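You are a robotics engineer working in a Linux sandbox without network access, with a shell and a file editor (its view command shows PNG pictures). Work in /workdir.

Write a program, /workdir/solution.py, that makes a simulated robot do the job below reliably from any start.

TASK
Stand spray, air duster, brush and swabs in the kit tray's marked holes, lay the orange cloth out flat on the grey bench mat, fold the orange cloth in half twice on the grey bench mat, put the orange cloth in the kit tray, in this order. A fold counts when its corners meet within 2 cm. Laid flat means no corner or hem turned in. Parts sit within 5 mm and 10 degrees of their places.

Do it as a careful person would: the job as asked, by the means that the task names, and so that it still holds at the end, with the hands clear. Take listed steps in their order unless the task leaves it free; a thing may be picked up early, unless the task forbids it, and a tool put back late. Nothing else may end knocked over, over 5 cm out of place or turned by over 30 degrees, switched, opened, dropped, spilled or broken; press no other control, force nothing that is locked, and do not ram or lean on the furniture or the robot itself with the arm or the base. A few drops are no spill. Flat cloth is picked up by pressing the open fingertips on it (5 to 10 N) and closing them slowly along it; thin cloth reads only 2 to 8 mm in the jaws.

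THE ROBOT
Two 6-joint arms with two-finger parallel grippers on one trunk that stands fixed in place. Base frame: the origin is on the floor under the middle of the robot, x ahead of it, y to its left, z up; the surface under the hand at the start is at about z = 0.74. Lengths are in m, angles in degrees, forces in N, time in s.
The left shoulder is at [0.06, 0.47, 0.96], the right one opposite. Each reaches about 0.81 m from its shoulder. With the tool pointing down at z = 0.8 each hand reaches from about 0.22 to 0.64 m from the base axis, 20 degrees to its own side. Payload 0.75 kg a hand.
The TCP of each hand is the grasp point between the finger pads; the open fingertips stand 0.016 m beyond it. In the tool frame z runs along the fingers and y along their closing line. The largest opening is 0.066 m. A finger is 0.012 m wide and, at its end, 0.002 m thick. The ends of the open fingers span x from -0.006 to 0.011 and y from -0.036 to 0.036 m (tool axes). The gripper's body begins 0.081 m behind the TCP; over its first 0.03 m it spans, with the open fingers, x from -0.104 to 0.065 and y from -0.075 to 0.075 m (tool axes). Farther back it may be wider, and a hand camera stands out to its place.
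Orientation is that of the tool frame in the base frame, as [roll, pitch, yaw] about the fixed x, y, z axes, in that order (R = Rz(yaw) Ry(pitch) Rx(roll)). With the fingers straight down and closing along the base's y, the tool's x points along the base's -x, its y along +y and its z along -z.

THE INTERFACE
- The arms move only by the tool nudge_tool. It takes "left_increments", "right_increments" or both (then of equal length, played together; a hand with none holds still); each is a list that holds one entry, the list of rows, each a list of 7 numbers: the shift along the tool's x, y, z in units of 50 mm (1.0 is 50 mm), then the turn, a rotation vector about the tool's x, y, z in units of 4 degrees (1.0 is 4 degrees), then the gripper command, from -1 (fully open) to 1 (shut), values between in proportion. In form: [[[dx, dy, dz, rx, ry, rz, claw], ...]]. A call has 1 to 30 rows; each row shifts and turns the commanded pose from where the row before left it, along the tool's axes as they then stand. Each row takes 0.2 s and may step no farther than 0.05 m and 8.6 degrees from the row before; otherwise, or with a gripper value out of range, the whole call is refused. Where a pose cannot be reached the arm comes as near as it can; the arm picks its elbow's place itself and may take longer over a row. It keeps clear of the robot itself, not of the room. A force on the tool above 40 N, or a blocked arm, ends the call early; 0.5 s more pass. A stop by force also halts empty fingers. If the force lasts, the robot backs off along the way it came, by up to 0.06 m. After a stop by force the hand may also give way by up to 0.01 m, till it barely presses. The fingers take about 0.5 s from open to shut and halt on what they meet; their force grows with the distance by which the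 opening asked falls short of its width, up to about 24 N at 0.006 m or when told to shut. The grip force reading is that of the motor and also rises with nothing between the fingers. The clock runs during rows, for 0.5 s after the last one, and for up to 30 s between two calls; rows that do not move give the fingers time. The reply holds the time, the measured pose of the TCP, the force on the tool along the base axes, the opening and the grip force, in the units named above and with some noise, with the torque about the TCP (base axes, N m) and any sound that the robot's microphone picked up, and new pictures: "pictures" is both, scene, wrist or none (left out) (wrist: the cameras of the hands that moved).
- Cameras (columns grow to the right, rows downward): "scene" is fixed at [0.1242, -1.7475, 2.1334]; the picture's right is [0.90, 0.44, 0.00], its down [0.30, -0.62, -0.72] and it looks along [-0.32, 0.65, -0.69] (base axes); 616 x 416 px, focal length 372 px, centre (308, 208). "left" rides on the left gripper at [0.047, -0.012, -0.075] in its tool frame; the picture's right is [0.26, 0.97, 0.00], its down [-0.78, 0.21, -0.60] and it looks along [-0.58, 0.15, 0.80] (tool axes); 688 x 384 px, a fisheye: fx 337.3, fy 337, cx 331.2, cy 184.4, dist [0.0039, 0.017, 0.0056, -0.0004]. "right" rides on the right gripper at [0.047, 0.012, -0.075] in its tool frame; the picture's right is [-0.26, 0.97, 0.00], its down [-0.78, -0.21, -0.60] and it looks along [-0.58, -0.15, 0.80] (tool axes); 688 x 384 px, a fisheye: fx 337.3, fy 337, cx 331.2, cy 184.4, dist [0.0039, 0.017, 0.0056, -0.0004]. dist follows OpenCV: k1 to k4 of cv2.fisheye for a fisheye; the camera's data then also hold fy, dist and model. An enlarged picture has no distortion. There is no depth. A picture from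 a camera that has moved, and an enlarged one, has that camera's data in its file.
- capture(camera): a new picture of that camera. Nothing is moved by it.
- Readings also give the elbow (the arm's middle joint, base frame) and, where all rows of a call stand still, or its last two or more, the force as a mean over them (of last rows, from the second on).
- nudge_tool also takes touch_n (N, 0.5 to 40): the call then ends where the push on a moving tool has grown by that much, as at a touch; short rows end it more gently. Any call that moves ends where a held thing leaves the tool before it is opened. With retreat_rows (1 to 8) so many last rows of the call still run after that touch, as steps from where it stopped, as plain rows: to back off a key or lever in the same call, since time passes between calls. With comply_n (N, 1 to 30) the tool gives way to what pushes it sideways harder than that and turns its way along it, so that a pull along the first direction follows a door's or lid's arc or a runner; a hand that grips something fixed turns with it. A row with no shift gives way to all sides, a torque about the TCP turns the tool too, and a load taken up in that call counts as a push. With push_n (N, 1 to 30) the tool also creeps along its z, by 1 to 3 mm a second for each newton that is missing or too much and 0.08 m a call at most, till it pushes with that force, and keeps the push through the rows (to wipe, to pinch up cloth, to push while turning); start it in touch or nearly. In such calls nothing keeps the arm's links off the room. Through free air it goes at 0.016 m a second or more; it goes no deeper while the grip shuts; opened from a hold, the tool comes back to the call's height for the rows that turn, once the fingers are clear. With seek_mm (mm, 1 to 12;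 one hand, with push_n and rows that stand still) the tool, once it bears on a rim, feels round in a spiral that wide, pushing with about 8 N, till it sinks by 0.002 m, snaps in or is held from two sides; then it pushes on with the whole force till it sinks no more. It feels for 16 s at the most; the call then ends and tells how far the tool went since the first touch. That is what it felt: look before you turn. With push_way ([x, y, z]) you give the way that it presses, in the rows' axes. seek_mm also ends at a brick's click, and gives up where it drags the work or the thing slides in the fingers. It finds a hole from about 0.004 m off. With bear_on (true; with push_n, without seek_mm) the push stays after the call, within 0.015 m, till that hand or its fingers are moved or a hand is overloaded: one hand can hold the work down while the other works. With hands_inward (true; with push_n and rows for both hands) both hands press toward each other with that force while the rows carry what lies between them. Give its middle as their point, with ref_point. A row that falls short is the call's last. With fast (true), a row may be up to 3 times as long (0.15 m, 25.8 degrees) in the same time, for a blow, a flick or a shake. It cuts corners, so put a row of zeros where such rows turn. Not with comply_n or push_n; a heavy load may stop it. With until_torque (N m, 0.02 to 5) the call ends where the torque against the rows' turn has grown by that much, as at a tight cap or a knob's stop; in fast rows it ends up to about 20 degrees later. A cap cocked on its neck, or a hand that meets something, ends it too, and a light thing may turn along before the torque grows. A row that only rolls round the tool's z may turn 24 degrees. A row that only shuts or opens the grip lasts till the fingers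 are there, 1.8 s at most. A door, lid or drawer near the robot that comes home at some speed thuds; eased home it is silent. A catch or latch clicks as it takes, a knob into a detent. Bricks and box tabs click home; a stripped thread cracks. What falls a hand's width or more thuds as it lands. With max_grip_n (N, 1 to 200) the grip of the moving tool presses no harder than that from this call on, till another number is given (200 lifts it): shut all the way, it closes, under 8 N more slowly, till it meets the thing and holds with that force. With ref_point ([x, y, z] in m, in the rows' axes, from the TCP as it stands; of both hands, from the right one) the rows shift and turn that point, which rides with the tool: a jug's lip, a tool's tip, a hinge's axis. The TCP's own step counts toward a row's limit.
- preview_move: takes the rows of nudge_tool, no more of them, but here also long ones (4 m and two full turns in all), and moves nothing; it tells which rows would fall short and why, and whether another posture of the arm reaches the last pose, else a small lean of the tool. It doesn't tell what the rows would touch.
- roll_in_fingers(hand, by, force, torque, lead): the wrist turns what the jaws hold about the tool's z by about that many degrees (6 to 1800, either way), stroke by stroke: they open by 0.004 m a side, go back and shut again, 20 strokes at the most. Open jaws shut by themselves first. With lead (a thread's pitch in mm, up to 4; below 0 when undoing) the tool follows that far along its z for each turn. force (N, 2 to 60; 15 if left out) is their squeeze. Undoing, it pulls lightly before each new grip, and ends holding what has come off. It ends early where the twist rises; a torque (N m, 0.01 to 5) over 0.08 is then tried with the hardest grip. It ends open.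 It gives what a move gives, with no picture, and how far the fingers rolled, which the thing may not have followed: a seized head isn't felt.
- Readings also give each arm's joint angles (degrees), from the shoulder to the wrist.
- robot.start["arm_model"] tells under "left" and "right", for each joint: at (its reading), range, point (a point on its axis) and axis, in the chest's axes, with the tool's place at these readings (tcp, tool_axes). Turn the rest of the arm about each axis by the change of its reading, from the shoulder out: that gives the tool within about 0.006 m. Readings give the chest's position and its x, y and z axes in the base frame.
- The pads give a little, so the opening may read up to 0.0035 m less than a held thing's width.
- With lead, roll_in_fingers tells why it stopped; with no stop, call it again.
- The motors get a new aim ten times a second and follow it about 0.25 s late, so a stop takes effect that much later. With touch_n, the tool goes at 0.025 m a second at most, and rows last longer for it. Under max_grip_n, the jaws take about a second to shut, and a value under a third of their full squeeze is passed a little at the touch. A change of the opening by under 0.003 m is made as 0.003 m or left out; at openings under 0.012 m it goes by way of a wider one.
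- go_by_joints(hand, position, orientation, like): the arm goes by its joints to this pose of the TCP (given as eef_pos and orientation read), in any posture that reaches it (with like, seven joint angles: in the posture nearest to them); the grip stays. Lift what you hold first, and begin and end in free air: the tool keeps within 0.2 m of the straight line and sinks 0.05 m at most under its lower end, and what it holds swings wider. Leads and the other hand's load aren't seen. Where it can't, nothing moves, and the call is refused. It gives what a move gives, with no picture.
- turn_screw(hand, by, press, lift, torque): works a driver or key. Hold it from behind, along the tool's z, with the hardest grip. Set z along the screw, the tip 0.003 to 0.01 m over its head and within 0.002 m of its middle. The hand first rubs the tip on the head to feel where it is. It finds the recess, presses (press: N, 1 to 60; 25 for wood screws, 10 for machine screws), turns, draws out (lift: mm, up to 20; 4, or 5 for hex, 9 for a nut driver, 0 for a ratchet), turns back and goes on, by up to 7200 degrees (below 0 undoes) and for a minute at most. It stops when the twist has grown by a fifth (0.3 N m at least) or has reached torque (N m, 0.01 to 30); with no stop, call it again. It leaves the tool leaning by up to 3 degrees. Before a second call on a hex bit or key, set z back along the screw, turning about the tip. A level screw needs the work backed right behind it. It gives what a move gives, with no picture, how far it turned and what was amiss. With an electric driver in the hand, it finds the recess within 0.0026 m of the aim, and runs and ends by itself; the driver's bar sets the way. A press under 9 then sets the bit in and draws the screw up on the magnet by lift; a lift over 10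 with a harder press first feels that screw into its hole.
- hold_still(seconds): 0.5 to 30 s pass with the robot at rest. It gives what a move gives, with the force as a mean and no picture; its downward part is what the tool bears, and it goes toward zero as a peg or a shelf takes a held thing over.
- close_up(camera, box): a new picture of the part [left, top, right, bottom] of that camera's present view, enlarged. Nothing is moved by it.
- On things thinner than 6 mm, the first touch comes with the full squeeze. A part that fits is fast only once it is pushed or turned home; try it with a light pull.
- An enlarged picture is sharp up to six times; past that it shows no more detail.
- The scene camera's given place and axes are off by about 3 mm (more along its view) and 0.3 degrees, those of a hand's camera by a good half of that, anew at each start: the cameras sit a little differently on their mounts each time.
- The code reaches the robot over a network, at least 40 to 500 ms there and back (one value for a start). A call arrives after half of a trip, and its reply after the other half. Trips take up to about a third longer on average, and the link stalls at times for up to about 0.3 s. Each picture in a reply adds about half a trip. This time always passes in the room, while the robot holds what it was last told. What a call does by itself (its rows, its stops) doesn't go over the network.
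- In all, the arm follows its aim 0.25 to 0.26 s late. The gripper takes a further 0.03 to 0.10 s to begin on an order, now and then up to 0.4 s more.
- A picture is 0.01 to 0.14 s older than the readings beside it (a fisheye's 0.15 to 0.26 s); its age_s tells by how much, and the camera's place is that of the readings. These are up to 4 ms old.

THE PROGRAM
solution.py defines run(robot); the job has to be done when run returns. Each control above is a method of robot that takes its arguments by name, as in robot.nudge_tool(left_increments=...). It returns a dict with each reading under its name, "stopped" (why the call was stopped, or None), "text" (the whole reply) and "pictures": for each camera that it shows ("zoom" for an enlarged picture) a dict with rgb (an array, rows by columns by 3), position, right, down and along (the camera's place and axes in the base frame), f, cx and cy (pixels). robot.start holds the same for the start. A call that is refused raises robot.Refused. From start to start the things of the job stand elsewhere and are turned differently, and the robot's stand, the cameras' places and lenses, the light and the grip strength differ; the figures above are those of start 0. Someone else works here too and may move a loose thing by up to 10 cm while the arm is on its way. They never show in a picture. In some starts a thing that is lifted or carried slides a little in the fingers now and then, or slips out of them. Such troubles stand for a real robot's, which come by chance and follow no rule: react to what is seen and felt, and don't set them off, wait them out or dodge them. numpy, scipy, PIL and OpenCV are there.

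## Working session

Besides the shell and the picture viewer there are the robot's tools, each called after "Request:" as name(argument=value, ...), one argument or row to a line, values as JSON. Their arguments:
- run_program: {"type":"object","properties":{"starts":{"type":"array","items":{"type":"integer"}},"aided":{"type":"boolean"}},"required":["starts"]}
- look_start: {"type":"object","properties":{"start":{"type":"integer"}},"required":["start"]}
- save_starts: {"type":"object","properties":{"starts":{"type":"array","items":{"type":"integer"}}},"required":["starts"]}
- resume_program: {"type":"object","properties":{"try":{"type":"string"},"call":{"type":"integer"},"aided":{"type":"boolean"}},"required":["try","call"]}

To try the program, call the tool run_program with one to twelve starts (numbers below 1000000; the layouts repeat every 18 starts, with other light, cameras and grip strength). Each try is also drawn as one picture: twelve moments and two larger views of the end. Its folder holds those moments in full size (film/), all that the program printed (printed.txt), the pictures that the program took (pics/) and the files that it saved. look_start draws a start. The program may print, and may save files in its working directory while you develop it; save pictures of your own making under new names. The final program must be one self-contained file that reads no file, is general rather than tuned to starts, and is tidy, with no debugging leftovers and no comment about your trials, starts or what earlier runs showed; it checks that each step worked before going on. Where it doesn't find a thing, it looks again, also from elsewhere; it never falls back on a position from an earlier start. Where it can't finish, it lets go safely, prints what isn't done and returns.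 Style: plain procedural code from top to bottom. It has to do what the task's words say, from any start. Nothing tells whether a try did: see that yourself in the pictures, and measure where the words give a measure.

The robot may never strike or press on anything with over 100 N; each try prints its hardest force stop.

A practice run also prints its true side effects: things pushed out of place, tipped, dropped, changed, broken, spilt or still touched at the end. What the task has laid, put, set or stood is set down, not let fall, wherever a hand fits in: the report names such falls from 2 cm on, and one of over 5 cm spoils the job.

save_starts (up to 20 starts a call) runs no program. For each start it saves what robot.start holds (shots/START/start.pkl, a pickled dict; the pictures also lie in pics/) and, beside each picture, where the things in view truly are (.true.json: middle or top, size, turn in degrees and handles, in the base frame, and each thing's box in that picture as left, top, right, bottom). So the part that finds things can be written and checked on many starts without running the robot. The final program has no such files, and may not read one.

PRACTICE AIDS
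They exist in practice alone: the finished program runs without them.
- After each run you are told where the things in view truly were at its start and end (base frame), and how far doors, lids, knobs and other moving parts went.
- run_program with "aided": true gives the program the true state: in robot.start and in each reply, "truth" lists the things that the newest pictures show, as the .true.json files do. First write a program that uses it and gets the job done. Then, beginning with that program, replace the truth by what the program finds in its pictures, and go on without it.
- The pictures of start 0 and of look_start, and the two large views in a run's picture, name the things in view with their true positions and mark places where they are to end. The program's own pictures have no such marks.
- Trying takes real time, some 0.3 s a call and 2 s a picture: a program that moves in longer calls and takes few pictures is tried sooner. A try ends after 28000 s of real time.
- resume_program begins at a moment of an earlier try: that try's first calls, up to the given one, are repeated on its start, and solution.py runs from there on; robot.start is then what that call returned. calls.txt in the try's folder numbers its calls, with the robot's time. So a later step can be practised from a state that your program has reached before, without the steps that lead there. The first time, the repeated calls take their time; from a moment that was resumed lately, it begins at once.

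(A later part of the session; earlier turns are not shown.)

```bash
cd /workdir && cat dev/src/p40_things.py dev/src/p45_room.py
```

```text
# ---------------------------------------------------------------- finding the items
# An item's place is its foot and the direction of its axis.

# How far a place may shift and turn in a fit; each column is one way to do so.
STANDING = np.diag([0.02, 0.02, 1e-4, 1e-3, 1e-3, 1e-3])
LYING = np.diag([0.02, 0.02, 1e-3, 0.01, 0.01, 0.3])


def on_item(place, view, radius, heights, shares):
    """Points of a cylinder's visible side and their normals; shares of -1 and 1 are on its outline."""
    foot, axis = (np.asarray(part, float)[..., None, :] for part in place)
    toward = view.position - foot
    toward = toward - (toward * axis).sum(-1, keepdims=True) * axis
    edge = np.arccos(np.minimum(radius / np.maximum(norm(toward), 1e-6), 0.95))[..., None]
    heights, shares = (values.reshape(-1, 1) for values in np.meshgrid(heights, shares))
    normals = np.cos(shares * edge) * unit(toward) + np.sin(shares * edge) * np.cross(axis, unit(toward))
    return foot + heights * axis + radius * normals, normals


def band_outline(name, place, view):
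    """Points round the coloured band as the camera sees it, with outward normals and tangents."""
    item, axis = ITEMS[name], place[1]
    sides, outward = on_item(place, view, item.radius, np.linspace(*np.add(item.band, (0.004, -0.004)), 14), (-1, 1))
    ends, round_ = on_item(place, view, item.radius, item.band, np.linspace(-0.6, 0.6, 6))
    return (np.vstack([sides, ends]), np.vstack([outward, np.tile([-axis, axis], (6, 1))]),
            np.vstack([np.tile(axis, (len(sides), 1)), np.cross(axis, round_)]))


def likeness(name, places, views):
    """How many views' worth of the item's colour is seen where it would be, and not round about."""
    item, total = ITEMS[name], 0.0
    heights = np.linspace(item.band[0] + 0.003, item.dyed - 0.003, 8)
    for view in views:
        parts = [project(view, on_item(places, view, *part)[0]) for part in (
            (item.radius, heights, (-0.5, 0, 0.5)), (item.radius + 0.005, heights[1::2], (-1, 1)),
            (item.radius, [item.band[0] - 0.008], (-0.3, 0.3)))]
        seen = [sample(view.clear, pixels) > 0.99 for pixels in parts]
        inside, beside, below = (sample(tint(view, name), pixels) > 1 for pixels in parts)
        length = np.minimum(norm(parts[0][..., 0, :] - parts[0][..., 7, :]) / 20, 1)
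        total += length * (np.mean(seen[0] * (1.3 * inside - 0.3), -1) - np.mean(seen[1] & beside, -1)
                           - 0.3 * np.mean(seen[2] & below, -1))
    return total


def edge_strength(view, grid):
    return sum(abs(slope(sample(layer, grid).mean(2))) for layer in (view.light, view.blueness, view.greenness))


def shifted(name, place, change):
    middle = np.mean(ITEMS[name].band)
    axis = turn(change[3:]) @ place[1]
    return place[0] + middle * (place[1] - axis) + change[:3], axis


def fit_item(name, place, views, spread, reaches=(0.005, 0.0025, 0.0015)):
    """The place at which the band's outline fits the views, and how many points of it were found."""
    change, count = np.zeros(6), 0
    for index, reach in enumerate(reaches):
        found = []
        for view in views:
            points, normals, tangents = band_outline(name, shifted(name, place, spread @ change), view)
            scale = view.f / norm(points.mean(0) - view.position)
            grid, _ = profiles(view, points, normals, max(2, round(reach * scale)), 1, tangents)
            colour = np.maximum(sample(tint(view, name), grid).mean(2), 0)
            if index == 0:
                good, pixels = peaks(-slope(colour, 2.0) * (np.roll(colour, 5, 1) > 1), grid, 0.12)
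            else:
                outermost = (colour[:, :12].max(1) > 0.7)[:, None] & (np.roll(colour, -6, 1) + np.roll(colour, -10, 1) < 1.6)
                good, pixels = peaks(edge_strength(view, grid) * gaussian_filter1d(outermost * 1.0, 1.5), grid, 0.04)
            good &= (sample(view.clear, pixels) > 0.99) & (sample(view.clear, grid[:, 10:-10, 1]).mean(1) > 0.6)
            good &= norm(grid[:, 0, 1] - grid[:, -1, 1]) > 1
            if good.any():
                found.append((view, good, pixels[good], unit(grid[good, -1, 1] - grid[good, 0, 1])))

        def misses(guess):
            trial = shifted(name, place, spread @ guess)
            off = np.concatenate([((project(view, band_outline(name, trial, view)[0][good]) - pixels) * normals).sum(1)
                                  for view, good, pixels, normals in found]) / (600 * reach)
            return np.r_[guess, np.sign(off) * np.sqrt(np.log1p(off ** 2))]

        if not found:
            return place, 0
        result = least_squares(misses, change, max_nfev=12)
        change, count = result.x, int((abs(result.fun[6:]) < 1.4).sum())
    return shifted(name, place, spread @ change), count


def cap_contrast(name, place, views):
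    """How clear an outline there is where the item's cap would be, and a gap in the colour under it."""
    item, total = ITEMS[name], 0.0
    for view in views:
        points, normals = on_item(place, view, item.cap, item.height - np.linspace(0.004, 0.015, 5), (-1, 1))
        grid, _ = profiles(view, points, normals, 2, 1, np.tile(place[1], (len(points), 1)))
        edges = edge_strength(view, grid)
        gap = project(view, on_item(place, view, item.radius, [item.band[1] + 0.0025], (-0.3, 0, 0.3))[0])
        if min(sample(view.clear, grid).min(), sample(view.clear, gap).min()) > 0.99:
            total += np.minimum(edges[:, 8:-8].max(1) / 0.05, 1).mean() - (sample(tint(view, name), gap) > 1.5).mean()
    return total


def best_guess(name, views, level, axes, many):
    """The likeliest place with the middle of the item's colour at this level and one of these axes."""
    item = ITEMS[name]
    reach = np.add(MAT_HALF, 0.1)
    points = to_base(world.mat, level_grid(-reach, reach, level, 0.004)).reshape(-1, 3)
    hits = 0
    for view in views:
        patches = cv2.blur(((tint(view, name) > 1) * view.clear).astype(np.float32), (7, 7))
        hits = hits + sample(patches, project(view, points))
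    points = points[np.argsort(-hits)[:many]]
    axes = np.repeat(axes, many, 0)
    feet = np.tile(points, (len(axes) // many, 1)) - axes * (item.band[0] + item.dyed) / 2
    scores = likeness(name, (feet, axes), views)
    return scores.max(), (feet[scores.argmax()], axes[scores.argmax()])


def find_item(name, views):
    """The item's place, standing or lying, as the views show it, or None."""
    item = ITEMS[name]
    middle = (item.band[0] + item.dyed) / 2
    upright, place = best_guess(name, views, TABLE + middle, [UP], 1500)
    fallen, (foot, axis) = best_guess(name, views, TABLE + item.radius, [heading(a) for a in range(0, 180, 12)], 150)
    if max(upright, fallen) < 0.4:
        return None
    if upright > 0.85 * fallen:
        place, count = fit_item(name, place, views, STANDING)
        return place if count >= 12 else None
    fits = [fit_item(name, guess, views, LYING)
            for guess in ((foot, axis), (foot + 2 * middle * axis, -axis))]
    place, count = max(fits, key=lambda fit: cap_contrast(name, fit[0], views))
    return place if count >= 12 else None


def find_in_fingers(name, view, place):
    """The place of an item that may have slid or pivoted between the pads since it had this one, or None."""
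    item, (position, axes), (foot, axis) = ITEMS[name], true_pose(view.hand, *view.tool), place
    hinge = axes[:, 1]
    pad = foot + axis * ((position - foot) @ axis)
    slides, swings, leans = (values.ravel() for values in np.meshgrid(
        np.arange(-0.04, 0.03, 0.0015), np.arange(-0.7, 0.7, 0.025), np.arange(-0.05, 0.051, 0.025)))
    ways = unit(np.cos(swings)[:, None] * axis + np.sin(swings)[:, None] * np.cross(hinge, axis) + leans[:, None] * hinge)
    feet = pad + ways * ((foot - pad) @ axis + slides)[:, None]
    whole = Bag(**{**vars(view), "clear": np.ones_like(view.clear), "tints": {}})
    colour = tint(whole, name, HELD_COLOURS)

    def coloured(radius, heights, shares):
        pixels = project(view, on_item((feet, ways), view, radius, heights, shares)[0])
        return (sample(colour, pixels) > 1).mean(1)

    lower_half = np.linspace(item.band[0] + 0.002, 0.045, 4)
    scores = (0.7 * coloured(item.radius, np.linspace(item.band[0] + 0.002, item.band[1] - 0.002, 8), (-0.5, 0.5))
              + 0.3 * coloured(item.radius - 0.002, lower_half, (-1, 1))
              - 0.3 * coloured(item.radius + 0.002, lower_half, (-1, 1))
              + 0.5 * coloured(item.radius, np.add(item.band, (0.001, -0.001)), (-0.4, 0, 0.4))
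              - 0.5 * coloured(item.radius, np.add(item.band, (-0.0015, 0.0015)), (-0.4, 0, 0.4))
              - 0.15 * abs(swings) - 4 * abs(slides) - 0.5 * abs(leans))
    foot, axis = feet[scores.argmax()], ways[scores.argmax()]
    lever, across = foot + axis * np.mean(item.band) - pad, np.cross(hinge, axis)
    spread = np.column_stack([np.r_[0.005 * axis, 0, 0, 0], np.r_[0.001 * across, 0, 0, 0], np.r_[0.001 * hinge, 0, 0, 0],
                              0.1 * np.r_[np.cross(hinge, lever), hinge], 0.012 * np.r_[np.cross(across, lever), across],
                              np.zeros(6)])
    place, count = fit_item(name, (foot, axis), [whole], spread, (0.003, 0.003, 0.0015))
    log("fingers", scores.max(), slides[scores.argmax()], swings[scores.argmax()], leans[scores.argmax()], count)  #DEV
    return place if scores.max() > 1.05 and count >= 14 else None


# ---------------------------------------------------------------- what is in the way

HEAP_CELL = 0.005


def box_points(xs, ys, zs):
    return np.array(list(product(*(np.linspace(low, high, int((high - low) / 0.016) + 2) for low, high in (xs, ys, zs)))))


HAND_POINTS = np.vstack([box_points((-0.03, 0.03), (-0.075, 0.075), (-0.09, -0.076)),
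                         box_points((0.043, 0.068), (-0.025, 0.025), (-0.085, -0.072)),
                         box_points((-0.117, -0.06), (-0.025, 0.025), (-0.11, -0.097))])
FINGER_POINTS = np.array([FINGER[corner] + share * (FINGER[corner + 4] - FINGER[corner])
                          for corner in range(4) for share in np.linspace(0, 1, 7)])


def hand_points(width):
    fingers = FINGER_POINTS + [0, width / 2, 0]
    return np.vstack([fingers, fingers * [1, -1, 1], HAND_POINTS])


def item_points(name, place):
    """Points round an item's foot and its middle."""
    foot, axis = place
    first = unit(np.cross(axis, (0.6, 0.8, 0.01)))
    ring = np.array([turn(axis * angle) @ first for angle in np.arange(8) * np.pi / 4]) * ITEMS[name].radius
    return np.vstack([foot + ring + height * axis for height in (0, 0.025, 0.05)])


def cloth_votes(views, points):
    """The share of the views that show the cloth's colour at each point, of those that see it, and how many do."""
    seen = orange = 0.0
    for view in views:
        pixels = project(view, points)
        clear = sample(view.clear, pixels) > 0.99
        seen, orange = seen + clear, orange + (clear & (sample(tint(view, "cloth"), pixels) > 1))
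    return orange / np.maximum(seen, 1), seen


def map_heap(views):
    """Notes, level by level, how far each place on the mat is from the cloth."""
    reach = np.add(MAT_HALF, 0.1)
    world.heap, filled = [], True
    for height in (0.004, 0.018, 0.032, 0.046):
        grid = to_base(world.mat, level_grid(-reach, reach, TABLE + height, HEAP_CELL))
        filled = cv2.morphologyEx((filled & (cloth_votes(views, grid)[0] > 0.55)).astype(np.uint8),
                                  cv2.MORPH_OPEN, np.ones((2, 2))) > 0
        distances = cv2.distanceTransform((~filled).astype(np.uint8), cv2.DIST_L2, 3) * HEAP_CELL
        world.heap.append((TABLE + height + 0.016, np.minimum(distances, 1)))


def box_distance(points, low, high):
    return norm(np.maximum(np.maximum(np.subtract(low, points), points - high), 0))


def cloth_distance(points):
    cells = (to_frame(world.mat, points)[..., :2] + np.add(MAT_HALF, 0.1)) / HEAP_CELL
    distance = np.ones(points.shape[:-1])
    for top, distances in world.heap:
        rows, columns = (np.clip(np.round(cells[..., k]).astype(int), 0, distances.shape[k] - 1) for k in (0, 1))
        distance = np.minimum(distance, np.hypot(distances[rows, columns], np.maximum(points[..., 2] - top, 0)))
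    return distance


def room(points, skip=None, tray=True, cloth=True):
    """How far each point is from the robot's platform, the wall, the tray, the cloth and the items."""
    points = np.asarray(points, float)
    distances = [box_distance(points, (-1, -1, 0), (PLATFORM_FRONT, 1, PLATFORM_TOP)),
                 MAT_HALF[0] - to_frame(world.mat, points)[..., 0]]
    if tray:
        distances.append(box_distance(to_frame(world.tray, points), (*np.negative(TRAY_HALF), 0), (*TRAY_HALF, RACK_TOP)))
    if cloth:
        distances.append(cloth_distance(points))
    for name, (foot, axis) in world.places.items():
        if name != skip:
            item = ITEMS[name]
            along = (points - foot) @ axis
            sideways = norm(points - foot - along[..., None] * axis)
            distances += [np.hypot(np.maximum(sideways - radius, 0), np.maximum(np.maximum(along - top, -along), 0))
                          for radius, top in ((max(item.radius, item.cap), item.height - 0.018), (item.cap, item.height))]
    return np.min(distances, 0)


def swept(points, poses):
    """Points given in the tool's axes, at each of the poses."""
    return np.array([position + points @ axes.T for position, axes in poses])


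def route_margin(hand, path, points, skip):
    """By how much a path keeps clear of things and within reach; below 0 it falls short of what is wanted."""
    poses = [path[0]]
    for first, second in zip(path, path[1:]):
        swing = norm(tool_angles(hand, first[1]) - tool_angles(hand, second[1]))
        count = int(norm(second[0] - first[0]) / 0.015 + swing / 8) + 1
        poses += between(hand, first, second, np.arange(1, count + 1) / count)
    cloud = swept(points, poses)
    gaps = np.minimum(room(cloud, skip), cloud[..., 2] - TABLE).min(1)
    places = np.array([position for position, _ in poses])
    wanted = np.min([gaps[end] - 0.002 + 0.15 * norm((places - places[end])[:, :2]) for end in (0, -1)], 0)
    reach = np.array([ease(hand, *each) for each in poses[::2] + poses[-1:]])
    return min((gaps - np.minimum(wanted, 0.022)).min(), 0.002 * (reach.min() - min(reach[0], reach[-1], 2)))


def route(hand, start, goal, points, skip=None):
    """A way from one pose to another over whatever is between, no higher than it has to be, and its margin."""
    def over(end, level, inward):
        return at_height(end[0] + inward * unit(at_height(SHOULDER[hand] - end[0], 0)), max(end[0][2], level)), end[1]

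    best = -np.inf, [goal]
    for first, last in ((0, 0), (0.05, 0), (0, 0.05), (0.05, 0.05), (0.12, 0.12)):
        for level in np.arange(min(start[0][2], goal[0][2]), max(start[0][2], goal[0][2], 1.0), 0.025):
            path = [over(start, start[0][2] + 0.03, 0)] * (first > 0) + [over(start, level, first), over(goal, level, last)]
            path += [over(goal, goal[0][2] + 0.03, 0)] * (last > 0) + [goal]
            margin = route_margin(hand, [start] + path, points, skip)
            if margin >= 0:
                return margin, path
            best = max(best, (margin, path), key=lambda option: option[0])
    return best


def travel(hand, goal, points=None, skip=None, step=0.035):
    """Takes a hand to a pose by a clear way. Returns why it stopped, or None."""
    margin, path = route(hand, pose(hand), goal, hand_points(world.jaws[hand]) if points is None else points, skip)
    log("route", margin, len(path)) if margin < 0 else 0  #DEV
    path = [way for before, way in zip([pose(hand)] + path, path) if way is goal or norm(way[0] - before[0]) > 1e-4]
    return move({hand: path}, step)


def park(*hands):
    """Takes empty hands up and aside."""
    paths = {}
    for hand in hands:
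        position, axes = pose(hand)
        paths[hand] = [(at_height(position, max(position[2], 0.93)), axes), mirrored(hand, 0.32, 0.30, 1.04, -35, 12, 0)]
    move(paths, 0.045, rest=1)
```

```bash
cd /workdir && cat dev/src/p50_items.py
```

```text
# ---------------------------------------------------------------- standing the items in the tray

PAD = np.array([0.003, 0.0, 0.0])
CAMERA = np.array([0.047, 0.0, -0.075])
BACK_OFF = 0.085
LEAN = 6.0
STOCK_LOOKS = [(0.34, 0.16, 1.05, 0, 5, 0), (0.40, 0.32, 1.02, -55, 8, 0)]


def take_stock(views):
    """Notes where the cloth and the loose items are."""
    map_heap(views)
    for name in ITEMS.keys() - world.filled:
        place = find_item(name, views)
        world.places.pop(name, None)
        if place is not None:
            world.places[name] = place
        log("stock", name, place)  #DEV


def look_round(places):
    views = []
    for place in places:
        goals = {hand: mirrored(hand, *place) for hand in HANDS}
        move({hand: [(at_height(pose(hand)[0], max(pose(hand)[0][2], 0.93)), pose(hand)[1]), goals[hand]]
              for hand in HANDS}, 0.045, rest=1)
        views += [look(hand) for hand in HANDS]
    return views


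def search_items():
    """Looks round until every item that is still to be placed has been found."""
    views = []
    for places in (STOCK_LOOKS, SURVEY[1:5], SECOND_SURVEY):
        views += look_round(places)
        take_stock(views)
        if len(world.places) == len(ITEMS):
            return


def hole_point(name, z=RACK_TOP):
    return to_base(world.tray, (HOLE_X, HOLES[name][0], z))


def jaw_gap(name):
    return min(2 * max(ITEMS[name].radius, ITEMS[name].cap) + 0.024, OPEN)


def backed_off(goal, distance=BACK_OFF):
    return goal[0] - distance * unit(goal[1][:, 2] - UP), goal[1]


def in_tool(goal, place):
    return goal[1].T @ (place[0] - goal[0]), goal[1].T @ place[1]


def in_base(goal, hold):
    return goal[0] + goal[1] @ hold[0], goal[1] @ hold[1]


def held_place(hand):
    return in_base(pose(hand), world.held[hand])


def upright_pose(hold, foot, yaw, lean=(0, 0, 0)):
    """The tool's pose that has a held item upright, or leaning (way and degrees), with its foot at a point."""
    axis = tool(yaw) @ hold[1]
    axes = turn(unit(np.cross(axis, UP)) * np.arccos(np.clip(axis[2], -1, 1))) @ tool(yaw)
    axes = turn(np.cross(UP, np.radians(lean))) @ axes
    return foot - axes @ hold[0], axes


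def merit(hand, name, goal, lift=0.07):
    """How good a pose at an item is, for room round the hand and for reach; below 0 it won't do."""
    poses = [goal, backed_off(goal), (goal[0] + UP * lift, goal[1])]
    reach = min(ease(hand, *each) for each in poses)
    if reach < 1.5 or abs(tool_angles(hand, goal[1])[0] + 45 * SIDE[hand]) > 170:
        return -1.0
    cloud = swept(hand_points(jaw_gap(name)), between(hand, goal, poses[1], np.linspace(0, 1, 6)))
    gap = min(room(cloud, name, cloth=False).min(), cloth_distance(cloud).min() + 0.006, cloud[..., 2].min() - TABLE + 0.006)
    return -1.0 if gap < 0.004 else min(gap / 0.018, 1) + 0.5 * min(reach / 10, 1)


def grips(hand, name):
    """Poses at which a hand can grip an item, with their merits, the best first."""
    foot, axis = world.places[name]
    point = foot + axis * ITEMS[name].grip
    if axis[2] > 0.7:
        outward = bearing(point - SHOULDER[hand])
        options = [(tool(outward + swing, pitch), abs(pitch - 27) / 60 + abs(swing) / 300)
                   for pitch in (18, 27, 36, 45, 54) for swing in range(-180, 180, 15)]
    else:
        point = at_height(foot + axis * 0.05, max(point[2], TABLE + 0.0195))
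        options = [(tool(bearing(way * axis), -way * pitch), cost)
                   for way, pitch, cost in ((1, 36, 0), (1, 29, 0.1), (-1, 48, 0.2), (-1, 42, 0.3))]
    rated = []
    for axes, cost in options:
        goal = point - axes @ PAD, axes
        value = merit(hand, name, goal)
        if value > 0:
            sight = np.linspace(goal[0] + axes @ CAMERA, foot + 0.015 * axis, 12)
            rated.append((value - cost - 0.4 * (room(sight, name, cloth=False).min() < 0.008), goal))
    return sorted(rated, key=lambda option: -option[0])


def best_yaw(hand, name, hold, foot, yaws, lift=0.0):
    """The merit of the best yaw for setting a held item down at a point, and that yaw."""
    return max((merit(hand, name, upright_pose(hold, foot, yaw), lift) - 0.001 * rank, yaw) for rank, yaw in enumerate(yaws))


def hole_yaw(name, hold):
    return best_yaw("right", name, hold, hole_point(name, TRAY_FLOOR), (75, 60, 90, 45, 105, 30, 15, 0), 0.06)


def grip_for_hole(name):
    """The right hand's best grip with which the item can go straight into its hole, or None."""
    fits = {}
    for _, goal in grips("right", name) if world.places[name][1][2] > 0.7 else ():
        pitch = round(tool_angles("right", goal[1])[1])
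        if pitch not in fits:
            fits[pitch] = pitch <= 45 and hole_yaw(name, in_tool(goal, world.places[name]))[0] > 0
        if fits[pitch]:
            return goal
    return None


def free_spot(hand, name, hold):
    """A place on the mat to stand a held item where the right hand can take it, and the yaw for it."""
    spots = to_base(world.mat, level_grid(0.03 - np.array(MAT_HALF), np.subtract(MAT_HALF, 0.03), TABLE, 0.02)).reshape(-1, 3)
    gaps = np.minimum(room(spots + UP * 0.01, name), room(spots + UP * 0.08, name)) - ITEMS[name].radius
    far = np.maximum(*(norm((spots - SHOULDER[each])[:, :2]) for each in (hand, "right")))
    order = np.argsort(np.maximum(far, 0.55) - 2 * np.minimum(gaps, 0.04) + 0.02 * norm(spots - pose(hand)[0]))
    known = world.places[name]
    try:
        for handy, spot in product((True, False), spots[order][gaps[order] > 0.015][:60]):
            outward = bearing(spot - SHOULDER[hand])
            value, yaw = best_yaw(hand, name, hold, spot, [outward + swing for swing in (0, 30, -30, 60, -60, 120, -120, 180)], 0.06)
            world.places[name] = spot, UP
            if value > 0 and (not handy or grip_for_hole(name)):
                return spot, yaw
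        raise Failed("there is no free place on the mat for the " + name)
    finally:
        world.places[name] = known


def holds_item(hand, name):
    item = ITEMS[name]
    return 2 * min(item.radius, item.cap) - 0.006 < opening(hand) < 2 * max(item.radius, item.cap) + 0.004


def pick_item(hand, name, goal):
    """Grips an item, aiming anew just before. Returns whether it is held."""
    place = world.places[name]
    world.jaws[hand] = jaw_gap(name)
    if travel(hand, backed_off(goal)):
        return False
    for stage in (backed_off(goal), backed_off(goal, 0.04)):
        if move({hand: [(stage[0] + world.places[name][0] - place[0], stage[1])]}, 0.02, rest=1):
            return False
        view = look(hand, NEAR)
        seen, count = fit_item(name, world.places[name], [view], STANDING if place[1][2] > 0.7 else LYING)
        log("aim", name, count, likeness(name, seen, [view]), (seen[0] - world.places[name][0]) * 1000)  #DEV
        if count < 12 or norm(seen[0] - place[0]) > 0.01:
            return False
        world.places[name] = seen
    goal = goal[0] + seen[0] - place[0], goal[1]
    if move({hand: [goal]}, 0.012):
        return False
    move({hand: [(goal[0] + (goal[0] - pose(hand)[0]) * [1, 1, 0], goal[1])]})
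    set_jaws({hand: 2 * ITEMS[name].radius - 0.008}, rows=5)
    set_jaws({hand: 0.0})
    log("gripped", name, opening(hand), world.reply[hand + "_grip_force"], (pose(hand)[0] - goal[0]) * 1000)  #DEV
    if not holds_item(hand, name):
        return False
    foot, axis = in_tool(pose(hand), seen)
    world.held[hand] = world.grasp = foot * [1, 0, 1], unit(axis * [1, 0, 1])
    return True


def let_go(hand, name):
    """Opens the jaws round an item and draws back from it."""
    world.held.pop(hand, None)
    world.jaws[hand] = opening(hand)
    set_jaws({hand: jaw_gap(name)}, rows=3)
    move({hand: [backed_off(pose(hand), 0.03), backed_off(pose(hand))]}, 0.015)


def check_hold(hand, name):
    """Looks at how the item sits in the fingers now. Returns the picture, or None if the item is gone."""
    for again in (False, True):
        if again:
            move({hand: [(pose(hand)[0] + 0.02 * UP, pose(hand)[1])]}, rest=1)
        if not holds_item(hand, name):
            return None
        view = look(hand, NEAR)
        place = find_in_fingers(name, view, in_base(pose(hand), world.grasp))
        if place is not None:
            log("hold", name, (in_tool(pose(hand), place)[0] - world.held[hand][0]) * 1000, np.degrees(in_tool(pose(hand), place)[1] - world.held[hand][1]))  #DEV
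            world.held[hand] = in_tool(pose(hand), place)
            break
    outline = project(view, item_points(name, held_place(hand)))
    cv2.fillConvexPoly(view.clear, cv2.convexHull(np.round(outline).astype(np.int32)), 0)
    return view


def carry(hand, name, foot, yaw):
    """Takes the held item's foot to a point. Returns a picture from there, or None if that fails."""
    if held_place(hand)[0][2] < TABLE + 0.025:
        position, axes = pose(hand)
        move({hand: [(position + UP * (0.04 if held_place(hand)[1][2] > 0.7 else 0.09), axes)]}, 0.015, rest=1)
        if check_hold(hand, name) is None:
            return None
    for _ in range(4):
        points = np.vstack([hand_points(opening(hand)), item_points(name, world.held[hand])])
        stopped = travel(hand, upright_pose(world.held[hand], foot, yaw), points, name, 0.03)
        view = check_hold(hand, name)
        if view is None or not stopped and norm(held_place(hand)[0] - foot - 0.008 * UP) < 0.022:
            return view
    return None


def guide(hand, yaw, foot, lean=(0, 0, 0)):
    """Brings the held item's foot down to a point, making up for how it trails. Returns the point to aim at."""
    aim = foot
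    for height in (0.012, 0.005, 0.0):
        move({hand: [upright_pose(world.held[hand], aim + height * UP, yaw, lean)]}, 0.008)
        aim = aim + 0.8 * np.clip(foot - held_place(hand)[0], -0.005, 0.005) * [1, 1, 0]
    return aim


def lower(hand, yaw, aim, floor, limit, lean=(0, 0, 0)):
    """Lowers the held item in small steps until its foot is down at the floor or the upward force is at the limit."""
    for _ in range(20):
        if force(hand)[2] > limit or held_place(hand)[0][2] < floor:
            break
        aim = aim - 0.0015 * UP
        move({hand: [upright_pose(world.held[hand], aim, yaw, lean)]})
    log("lowered", held_place(hand)[0] * 1000, (held_place(hand)[0] - aim) * 1000, force(hand), limit)  #DEV
    return aim


def stand_on_mat(hand, name):
    """Sets the held item down where the right hand can take it."""
    for _ in range(3):
        spot, yaw = free_spot(hand, name, world.held[hand])
        log("spot", spot, yaw)  #DEV
        if carry(hand, name, spot + 0.035 * UP, yaw) is not None:
            aim = guide(hand, yaw, spot + 0.006 * UP)
            lower(hand, yaw, aim, TABLE - 0.008, force(hand)[2] + 3)
            world.places[name] = at_height(held_place(hand)[0], TABLE), UP
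            return True
        if not holds_item(hand, name):
            break
    return False


def refit_tray(view, name):
    """Corrects the tray's frame from a picture of an item's hole. Returns whether that hole is seen."""
    shifts = level_grid((-0.02, -0.02), (0.0201, 0.0201), 0, 0.001).reshape(-1, 3)
    ring = np.array([heading(angle) for angle in range(0, 360, 12)])
    inner, outer = (project(view, hole_point(name) + shifts[:, None] + (HOLES[name][1] + gap) * ring)
                    for gap in (-0.0012, 0.0012))
    seen = np.minimum(sample(view.clear, inner), sample(view.clear, outer)) > 0.99
    dark = sample(view.grey, outer) < 0.75 * np.percentile(view.grey, 97)
    scores = (seen * dark * np.clip((sample(view.light, outer) - sample(view.light, inner)) / 0.25, -1, 1)).mean(1)
    log("hole", scores.max(), shifts[scores.argmax()] * 1000)  #DEV
    if scores.max() < 0.3:
        return False
    world.tray = world.tray + shifts[scores.argmax()]
    view.marks = []
    mark_rack(view, 6)
    if view.marks:
        adjust([view], 2, slice(37, 39), 2)
    for other in world.filled:
        world.places[other] = hole_point(other, TRAY_FLOOR), UP
    return True


def enter_hole(name, yaw, camera, side):
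    """Lowers the item into its hole: straight, or leaning to a side, its low edge first. Returns whether it went in."""
    hand, way = "right", side * heading(yaw + 90)
    lean = LEAN * way
    edge = ITEMS[name].radius * np.sin(np.radians(norm(lean)))
    aim = guide(hand, yaw, hole_point(name, RACK_TOP + edge + 0.004) - 0.0025 * way, lean)
    free = min(force(hand)[2], 1.0)
    if side:
        aim = lower(hand, yaw, aim, RACK_TOP - edge - 0.001, free + 2, lean) + 0.0035 * way - 0.003 * UP
        move({hand: [upright_pose(world.held[hand], aim + 0.003 * way + 0.002 * UP, yaw, lean),
                     upright_pose(world.held[hand], aim, yaw)]}, 0.002)
        aim = aim - 0.001 * way
    aim = lower(hand, yaw, aim, RACK_TOP - 0.008, free + (5 if side else 3))
    foot = held_place(hand)[0]
    if foot[2] < RACK_TOP - 0.008 and force(hand)[2] < free + 5:
        aim = aim + (TRAY_FLOOR + 0.006 - foot[2]) * UP
        move({hand: [upright_pose(world.held[hand], aim, yaw)]}, 0.004)
        lower(hand, yaw, aim, TRAY_FLOOR - 0.006, free + 5)
        if held_place(hand)[0][2] < TRAY_FLOOR + 0.008:
            return True
    elif not side and abs(foot[2] - RACK_TOP) < 0.008:
        # The foot rests on the rack, which tells how far from the camera it is.
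        world.held[hand] = in_tool(pose(hand), (foot + (foot - camera) * (RACK_TOP - foot[2]) / (foot - camera)[2],
                                                held_place(hand)[1]))
    move({hand: [upright_pose(world.held[hand], at_height(held_place(hand)[0], RACK_TOP + 0.03), yaw)]}, 0.008)
    return False


def stand_in_hole(name):
    """Puts the item that the right hand holds into its hole. Returns whether it went in."""
    hand = "right"
    for sides in ((0, 0, 1), (0, -1), (0, 1)):
        value, yaw = hole_yaw(name, world.held[hand])
        view = carry(hand, name, hole_point(name) + 0.035 * UP, yaw) if value > 0 else None
        if view is None or hole_yaw(name, world.held[hand])[0] < 0:
            return False
        if not refit_tray(view, name):
            continue
        camera = hole_point(name) + view.position - held_place(hand)[0]
        if any(enter_hole(name, yaw, camera, side) for side in sides):
            world.places[name] = hole_point(name, TRAY_FLOOR), UP
            return True
    return False


def stand_item(name):
    for _ in range(10):
        if name not in world.places:
            search_items()
        if name not in world.places:
            raise Failed("the " + name + " was not found")
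        hand, goal = "right", grip_for_hole(name)
        direct = goal is not None
        if not direct:
            options = sorted(((value, each, grip) for each in HANDS for value, grip in grips(each, name)[:8]), key=lambda option: -option[0])
            if not options:
                raise Failed("no hand can get at the " + name)
            _, hand, goal = options[0]
        log("plan", name, hand, direct, tool_angles(hand, goal[1]))  #DEV
        if pose(OTHER[hand])[0][1] * SIDE[OTHER[hand]] < 0.28:
            park(OTHER[hand])
        held = pick_item(hand, name, goal)
        if held and direct and stand_in_hole(name):
            let_go(hand, name)
            world.filled.add(name)
            return
        stood = held and holds_item(hand, name) and stand_on_mat(hand, name)
        let_go(hand, name)
        if not stood:
            search_items()
    raise Failed("the " + name + " could not be stood in its hole")
```

```bash
cd /workdir && cat dev/src/p60_outline.py dev/src/p65_pinch.py
```

```text
# ---------------------------------------------------------------- seeing the cloth

CLOTH = 0.315
CELL = 0.002
OVERVIEW = (40, 0, 630, 60)


def silhouette(views, z):
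    """The cloth's outline at a height, anticlockwise and a cell apart, with how far inside it each cell is; or None."""
    reach = np.add(MAT_HALF, 0.1)
    grid = level_grid(world.mat[:2] - reach, world.mat[:2] + reach, z, CELL)
    votes, seen = cloth_votes(views, grid)
    mask = cv2.morphologyEx((votes > 0.7).astype(np.uint8), cv2.MORPH_OPEN, np.ones((3, 3)))
    contours = cv2.findContours(mask, cv2.RETR_EXTERNAL, cv2.CHAIN_APPROX_NONE)[0]
    contour = max(contours, key=cv2.contourArea, default=None)
    if contour is None or cv2.contourArea(contour) * CELL ** 2 < 0.002:
        return None
    mask = cv2.drawContours(np.zeros_like(mask), [contour], -1, 1, -1)
    points = gaussian_filter1d(grid[contour[:, 0, 1], contour[:, 0, 0]], 0.8, axis=0, mode="wrap")
    if np.cross(points, np.roll(points, -1, 0))[:, 2].sum() < 0:
        points = points[::-1]
    lengths = np.cumsum(norm(points - np.roll(points, 1, 0)))
    outline = np.column_stack([np.interp(np.arange(0, lengths[-1], CELL), lengths, part, period=lengths[-1])
                               for part in (*points.T[:2], np.full(len(points), TABLE))])
    return Bag(outline=outline, origin=grid[0, 0], depth=cv2.distanceTransform(mask, cv2.DIST_L2, 5) * CELL,
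               middle=at_height(grid[mask > 0].mean(0), TABLE), cover=mask.sum() * (CELL / CLOTH) ** 2,
               whole=seen[cv2.dilate(mask, np.ones((7, 7))) > 0].all(), z=z)


def depth_in(shape, points):
    return sample(shape.depth, (points - shape.origin)[..., 1::-1] / CELL)


def bends(shape, arm):
    """By how many degrees the outline turns left at each point, between stretches of this length."""
    ahead, behind = (np.roll(shape.outline, -way * round(arm / CELL), 0) - shape.outline for way in (1, -1))
    return np.degrees(np.arctan2(np.cross(ahead, behind)[:, 2], -(ahead * behind).sum(1)))


def squareness(shape):
    """How much each point of the outline is like a corner of the cloth lying flat, from 0 to 1."""
    return np.exp(-sum(((bends(shape, arm) - angle) / 30) ** 2 for arm, angle in ((0.014, 80), (0.04, 87))))


def likely_hems(shape):
    """Stretches of the outline that may be hems, the likeliest first: their two ends and their length."""
    bend, square, count = bends(shape, 0.018), squareness(shape), len(shape.outline)
    tips = np.flatnonzero((bend > 40) & (bend == maximum_filter1d(bend, 21, mode="wrap")))
    stretches = [(first, last, 0.0) for first, last in permutations(tips, 2)]
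    stretches += [(tip - back, tip - back + 100, 0.03) for tip in tips for back in (0, 100)]
    hems = []
    for first, last, doubt in stretches:
        ends = np.array([first, last]) % count
        chord, arc = norm(np.subtract(*shape.outline[ends])), (last - first) % count * CELL
        if 0.1 < chord < CLOTH + 0.03 and arc < CLOTH + 0.07:
            score = chord - 0.7 * (arc - chord) - 3 * max(chord - CLOTH - 0.008, 0) + 0.03 * square[ends].sum() - doubt
            hems.append(Bag(score=score, ends=shape.outline[ends], length=min(arc + 0.015, CLOTH)))
    return sorted(hems, key=lambda hem: -hem.score)


def four_corners(shape):
    """The outline as a quadrangle, from the near right corner on: corners, sides, and how it departs from them."""
    angle = (cv2.minAreaRect(shape.outline[:, :2].astype(np.float32))[2] + 45) % 90 - 45
    indices = [np.argmax(shape.outline @ heading(angle + way)) for way in (225, 315, 45, 135)]
    corners = shape.outline[indices]
    sides = np.roll(corners, -1, 0) - corners
    bulges = [np.cross(np.roll(shape.outline, -first, 0)[:(last - first) % len(shape.outline) + 1] - corner, unit(side))[:, 2]
              for first, last, corner, side in zip(indices, np.roll(indices, -1), corners, sides)]
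    return Bag(corners=corners, turned=angle, sides=norm(sides), diagonals=norm(corners[:2] - corners[2:]),
               bends=maximum_filter1d(bends(shape, 0.016), 5, mode="wrap")[indices],
               dent=-min(map(min, bulges)), bulge=max(map(max, bulges)))


# ---------------------------------------------------------------- handling cloth
# Here a hand's place is that of its fingertips, with the tool's axes.

FINGERTIP = np.array([0.0035, 0, TIP])
WRIST_POINTS = box_points((-0.03, 0.03), (-0.03, 0.03), (-0.23, -0.11))[::3]
ABOVE_ALL = 0.90
PINCH = 0.045


def tip(hand):
    position, axes = pose(hand)
    return position + axes @ FINGERTIP


def tip_pose(point, axes):
    return np.asarray(point, float) - axes @ FINGERTIP, axes


def leaning(hand, point, axes):
    """The pose with the fingertips at a point and the tool leant toward the shoulder no more than reach asks."""
    hinge = np.cross(unit(at_height(point - SHOULDER[hand], 0)), UP)
    options = []
    for lean in np.radians(sorted(range(-30, 76, 2), key=lambda angle: abs(angle - 0.1))):
        goal = tip_pose(point, turn(hinge * lean) @ axes)
        options.append((ease(hand, *goal), goal))
        if options[-1][0] > 2:
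            break
    return max(options, key=lambda option: option[0])[1]


def glide(paths, step=0.035, rest=0):
    """Takes the fingertips of one hand or both through lists of places, leaning the tools as reach asks."""
    last = {hand: (tip(hand), pose(hand)[1]) for hand in paths}
    poses = {hand: [] for hand in paths}
    for goals in zip(*paths.values()):
        goals = {hand: (np.asarray(point, float), axes) for hand, (point, axes) in zip(paths, goals)}
        count = 1 + int(max(max(norm(point - last[hand][0]) / (1.9 * step),
                                norm(tool_angles(hand, axes) - tool_angles(hand, last[hand][1])) / 14)
                            for hand, (point, axes) in goals.items()))
        for hand, goal in goals.items():
            poses[hand] += [leaning(hand, *each) for each in between(hand, last[hand], goal, np.arange(1, count + 1) / count)]
        last = goals
    for _ in range(4):
        stopped = move(poses, step, rest)
        if not stopped:
            return
        # Cloth that shifts in the jaws ends a call, though it may well be held still.
        if "left the tool" not in stopped:
            break
        done = np.argmin(sum(norm([position - pose(hand)[0] for position, _ in path]) for hand, path in poses.items()))
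        poses = {hand: path[done:] for hand, path in poses.items()}
    raise Missed(stopped)


def hands_gap(left, right):
    clouds = [swept(np.vstack([hand_points(0.03)[::2], WRIST_POINTS]), [each])[0] for each in (left, right)]
    return norm(clouds[0][:, None] - clouds[1]).min()


def watching(hand, centre, distance):
    """A place from which the hand's camera has a point in the middle of what the fingers leave free."""
    hinge = np.cross(unit(at_height(centre - SHOULDER[hand], 0) - [0.1, 0, 0]), UP)
    for lean in range(14, 50, 2):
        axes = turn(hinge * np.radians(lean)) @ tool(-10 * SIDE[hand])
        position = centre - axes @ (CAMERA + [0.03, 0, distance])
        if ease(hand, position, axes) > 3:
            break
    return position + axes @ FINGERTIP, axes


def watch(centre, distance, hands=HANDS):
    """Pictures of a place on the bench from above."""
    paths = {}
    for hand in hands:
        world.jaws[hand] = OPEN
        paths[hand] = [(at_height(tip(hand), max(tip(hand)[2], ABOVE_ALL)), pose(hand)[1]),
                       watching(hand, at_height(centre, TABLE) + [0, 0.045 * SIDE[hand], 0], distance)]
    glide(paths, 0.045, rest=2)
    return [look(hand, OVERVIEW) for hand in hands]


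def see_cloth(centre, layers=1, distance=0.47):
    """The cloth's silhouette; where it isn't wholly in view, the hands look from elsewhere too."""
    views = []
    for places in (STOCK_LOOKS, SURVEY[1:5], SECOND_SURVEY):
        DEV.tag = "layers%d" % layers  #DEV
        views += watch(centre, distance)
        DEV.tag = ""  #DEV
        shape = silhouette(views, TABLE + 0.004 * layers)
        if shape is None:
            views += look_round(places)
            shape = silhouette(views, TABLE + 0.004 * layers)
        if shape is not None:
            report(shape)  #DEV
            if shape.whole or places is SECOND_SURVEY:
                return shape
            centre, distance = shape.middle, 0.5
    raise Failed("the orange cloth was not found")


def bear_down(hands, newtons):
    """Lowers the fingertips until they press with about this force."""
    for _ in range(12):
        rows = {}
        for hand in hands:
            short = newtons - force(hand)[2]
            if short > 0.2 * newtons:
                position, axes = world.command[hand]
                way = UP + 0.5 * unit(at_height(position - SHOULDER[hand], 0)) * (short > 2.5 and force(hand)[2] > 2.5)
                rows[hand] = [(position - way * min(0.004, short * 0.0006), axes, world.jaws[hand])]
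        if not rows:
            return
        send(rows)


def hover(goals, z):
    """Brings the fingertips to just over their places, from straight above."""
    paths = {}
    for hand, (point, axes) in goals.items():
        level = max(tip(hand)[2], z + 0.02) if norm((tip(hand) - point)[:2]) < 0.07 else ABOVE_ALL
        paths[hand] = [(at_height(tip(hand), max(tip(hand)[2], level)), pose(hand)[1]),
                       (at_height(point, min(level, ABOVE_ALL)), axes), (at_height(point, min(level, z + 0.05)), axes)]
    glide(paths, 0.04)
    poses = {hand: tip_pose(at_height(point, z), axes) for hand, (point, axes) in goals.items()}
    stopped = move({hand: [(position + 0.008 * UP, axes)] for hand, (position, axes) in poses.items()}, 0.02)
    if stopped or move({hand: [(position + (position - pose(hand)[0]) * [1, 1, 0], axes)]
                        for hand, (position, axes) in poses.items()}, 0.02):
        raise Missed("the way down to the cloth is blocked")


def shut(hands, push, drift=np.zeros(3)):
    """Shuts the jaws slowly while they press on the cloth; the tool drifts by this much for each metre that they close."""
    for _ in range(4):
        bear_down(hands, push)
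        width = max(opening(hand) for hand in hands)
        widths = [*np.arange(width - 0.005, 0.011, -0.005), 0.0]
        if not send({hand: [(world.command[hand][0] + drift * max(width - max(each, 0.012), 0), world.command[hand][1], each)
                            for each in widths] for hand in hands}):
            return


def holds_cloth(hand):
    return 0.0012 < opening(hand) < 0.03


def pinch(goals, width=PINCH, push=9, layers=1):
    """Pinches up the cloth at the given places and lifts it a little."""
    for more in range(3):
        for hand in goals:
            world.jaws[hand] = min(width + 0.007 * more, OPEN)
        hover(goals, TABLE + 0.006 * layers)
        bear_down(goals, push + 2 * more)
        log("down", [(hand, (tip(hand) - at_height(goals[hand][0], TABLE)) * 1000, force(hand)[2]) for hand in goals])  #DEV
        shut(goals, push + 2 * more)
        glide({hand: [(tip(hand) + 0.025 * UP, axes)] for hand, (_, axes) in goals.items()}, 0.012)
        log("pinched", [opening(hand) for hand in goals])  #DEV
        goals = {hand: goal for hand, goal in goals.items() if not holds_cloth(hand)}
        if not goals:
            return
    raise Missed("the cloth could not be pinched")


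def unpinch(hands, width=0.035):
    """Opens the jaws gently and lifts them off the cloth."""
    for hand in hands:
        world.jaws[hand] = max(opening(hand), 0.008)
    set_jaws({hand: width for hand in hands}, rows=round(width / 0.007))
    glide({hand: [(tip(hand) + 0.06 * UP, pose(hand)[1])] for hand in hands}, 0.015)


def drop_cloth():
    """Lowers whatever cloth is still held as far as there is room, and lets go of it."""
    for hand in HANDS:
        if world.jaws[hand] == 0:
            for drop in np.arange(tip(hand)[2] - TABLE - 0.03, 0, -0.02):
                goal = leaning(hand, tip(hand) - drop * UP, pose(hand)[1])
                if ease(hand, *goal) > 0 and route_margin(hand, [pose(hand), goal], hand_points(OPEN), None) > -0.01:
                    move({hand: [goal]}, 0.02)
                    break
    set_jaws({hand: max(world.jaws[hand], PINCH) for hand in HANDS}, rows=3)


def feasible(hand, poses, width):
    """Whether a hand with this opening can take these poses, clear of everything but the cloth."""
    return (min(ease(hand, position + lift * UP, axes) for position, axes in poses for lift in (0, 0.02)) > 3
            and room(swept(np.vstack([hand_points(width), WRIST_POINTS]), poses)).min() > 0.012)


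def pinches(hand, shape, point, hem):
    """Ways to pinch the cloth close to a point of its outline, the best first: those that close across the hem."""
    near = level_grid(point[:2] - 0.06, point[:2] + 0.06, TABLE, CELL).reshape(-1, 3)
    found = []
    for yaw in np.arange(-165, 166, 15) - 45 * SIDE[hand]:
        half = heading(yaw + 90) * PINCH / 2
        fits = near[np.minimum(depth_in(shape, near + half), depth_in(shape, near - half)) > 0.009]
        if not len(fits):
            continue
        centre = fits[np.argmin(norm(fits - point))]
        for pitch in (0, 10, -10, 20, -20, 30, 40):
            goal = tip_pose(centre, tool(yaw, pitch))
            if feasible(hand, [goal], PINCH + 0.01):
                cost = (norm(centre - point) + 0.025 * (heading(yaw + 90) @ unit(hem)) ** 2 + 0.0001 * abs(pitch - 5)
                        + 0.00008 * max(0, abs(yaw + 45 * SIDE[hand]) - 60))
                found.append(Bag(cost=cost, point=centre, yaw=yaw, axes=goal[1], tips=(centre + half, centre - half)))
                break
    return sorted(found, key=lambda each: each.cost)


def carry_cloth(frame, way, holds, step=0.03, rest=0):
    """Takes both hands along a frame's x, one to each side. A row of the way: x, z, half their span, and pitch."""
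    glide({hand: [(to_base(frame, (x, SIDE[hand] * half, z)),
                   turn(UP * frame[2]) @ turn((0, -np.radians(pitch), 0)) @ holds[hand])
                  for x, z, half, pitch in way] for hand in HANDS}, step, rest)
    log("carried", [opening(hand) for hand in HANDS], truth_now())  #DEV
```

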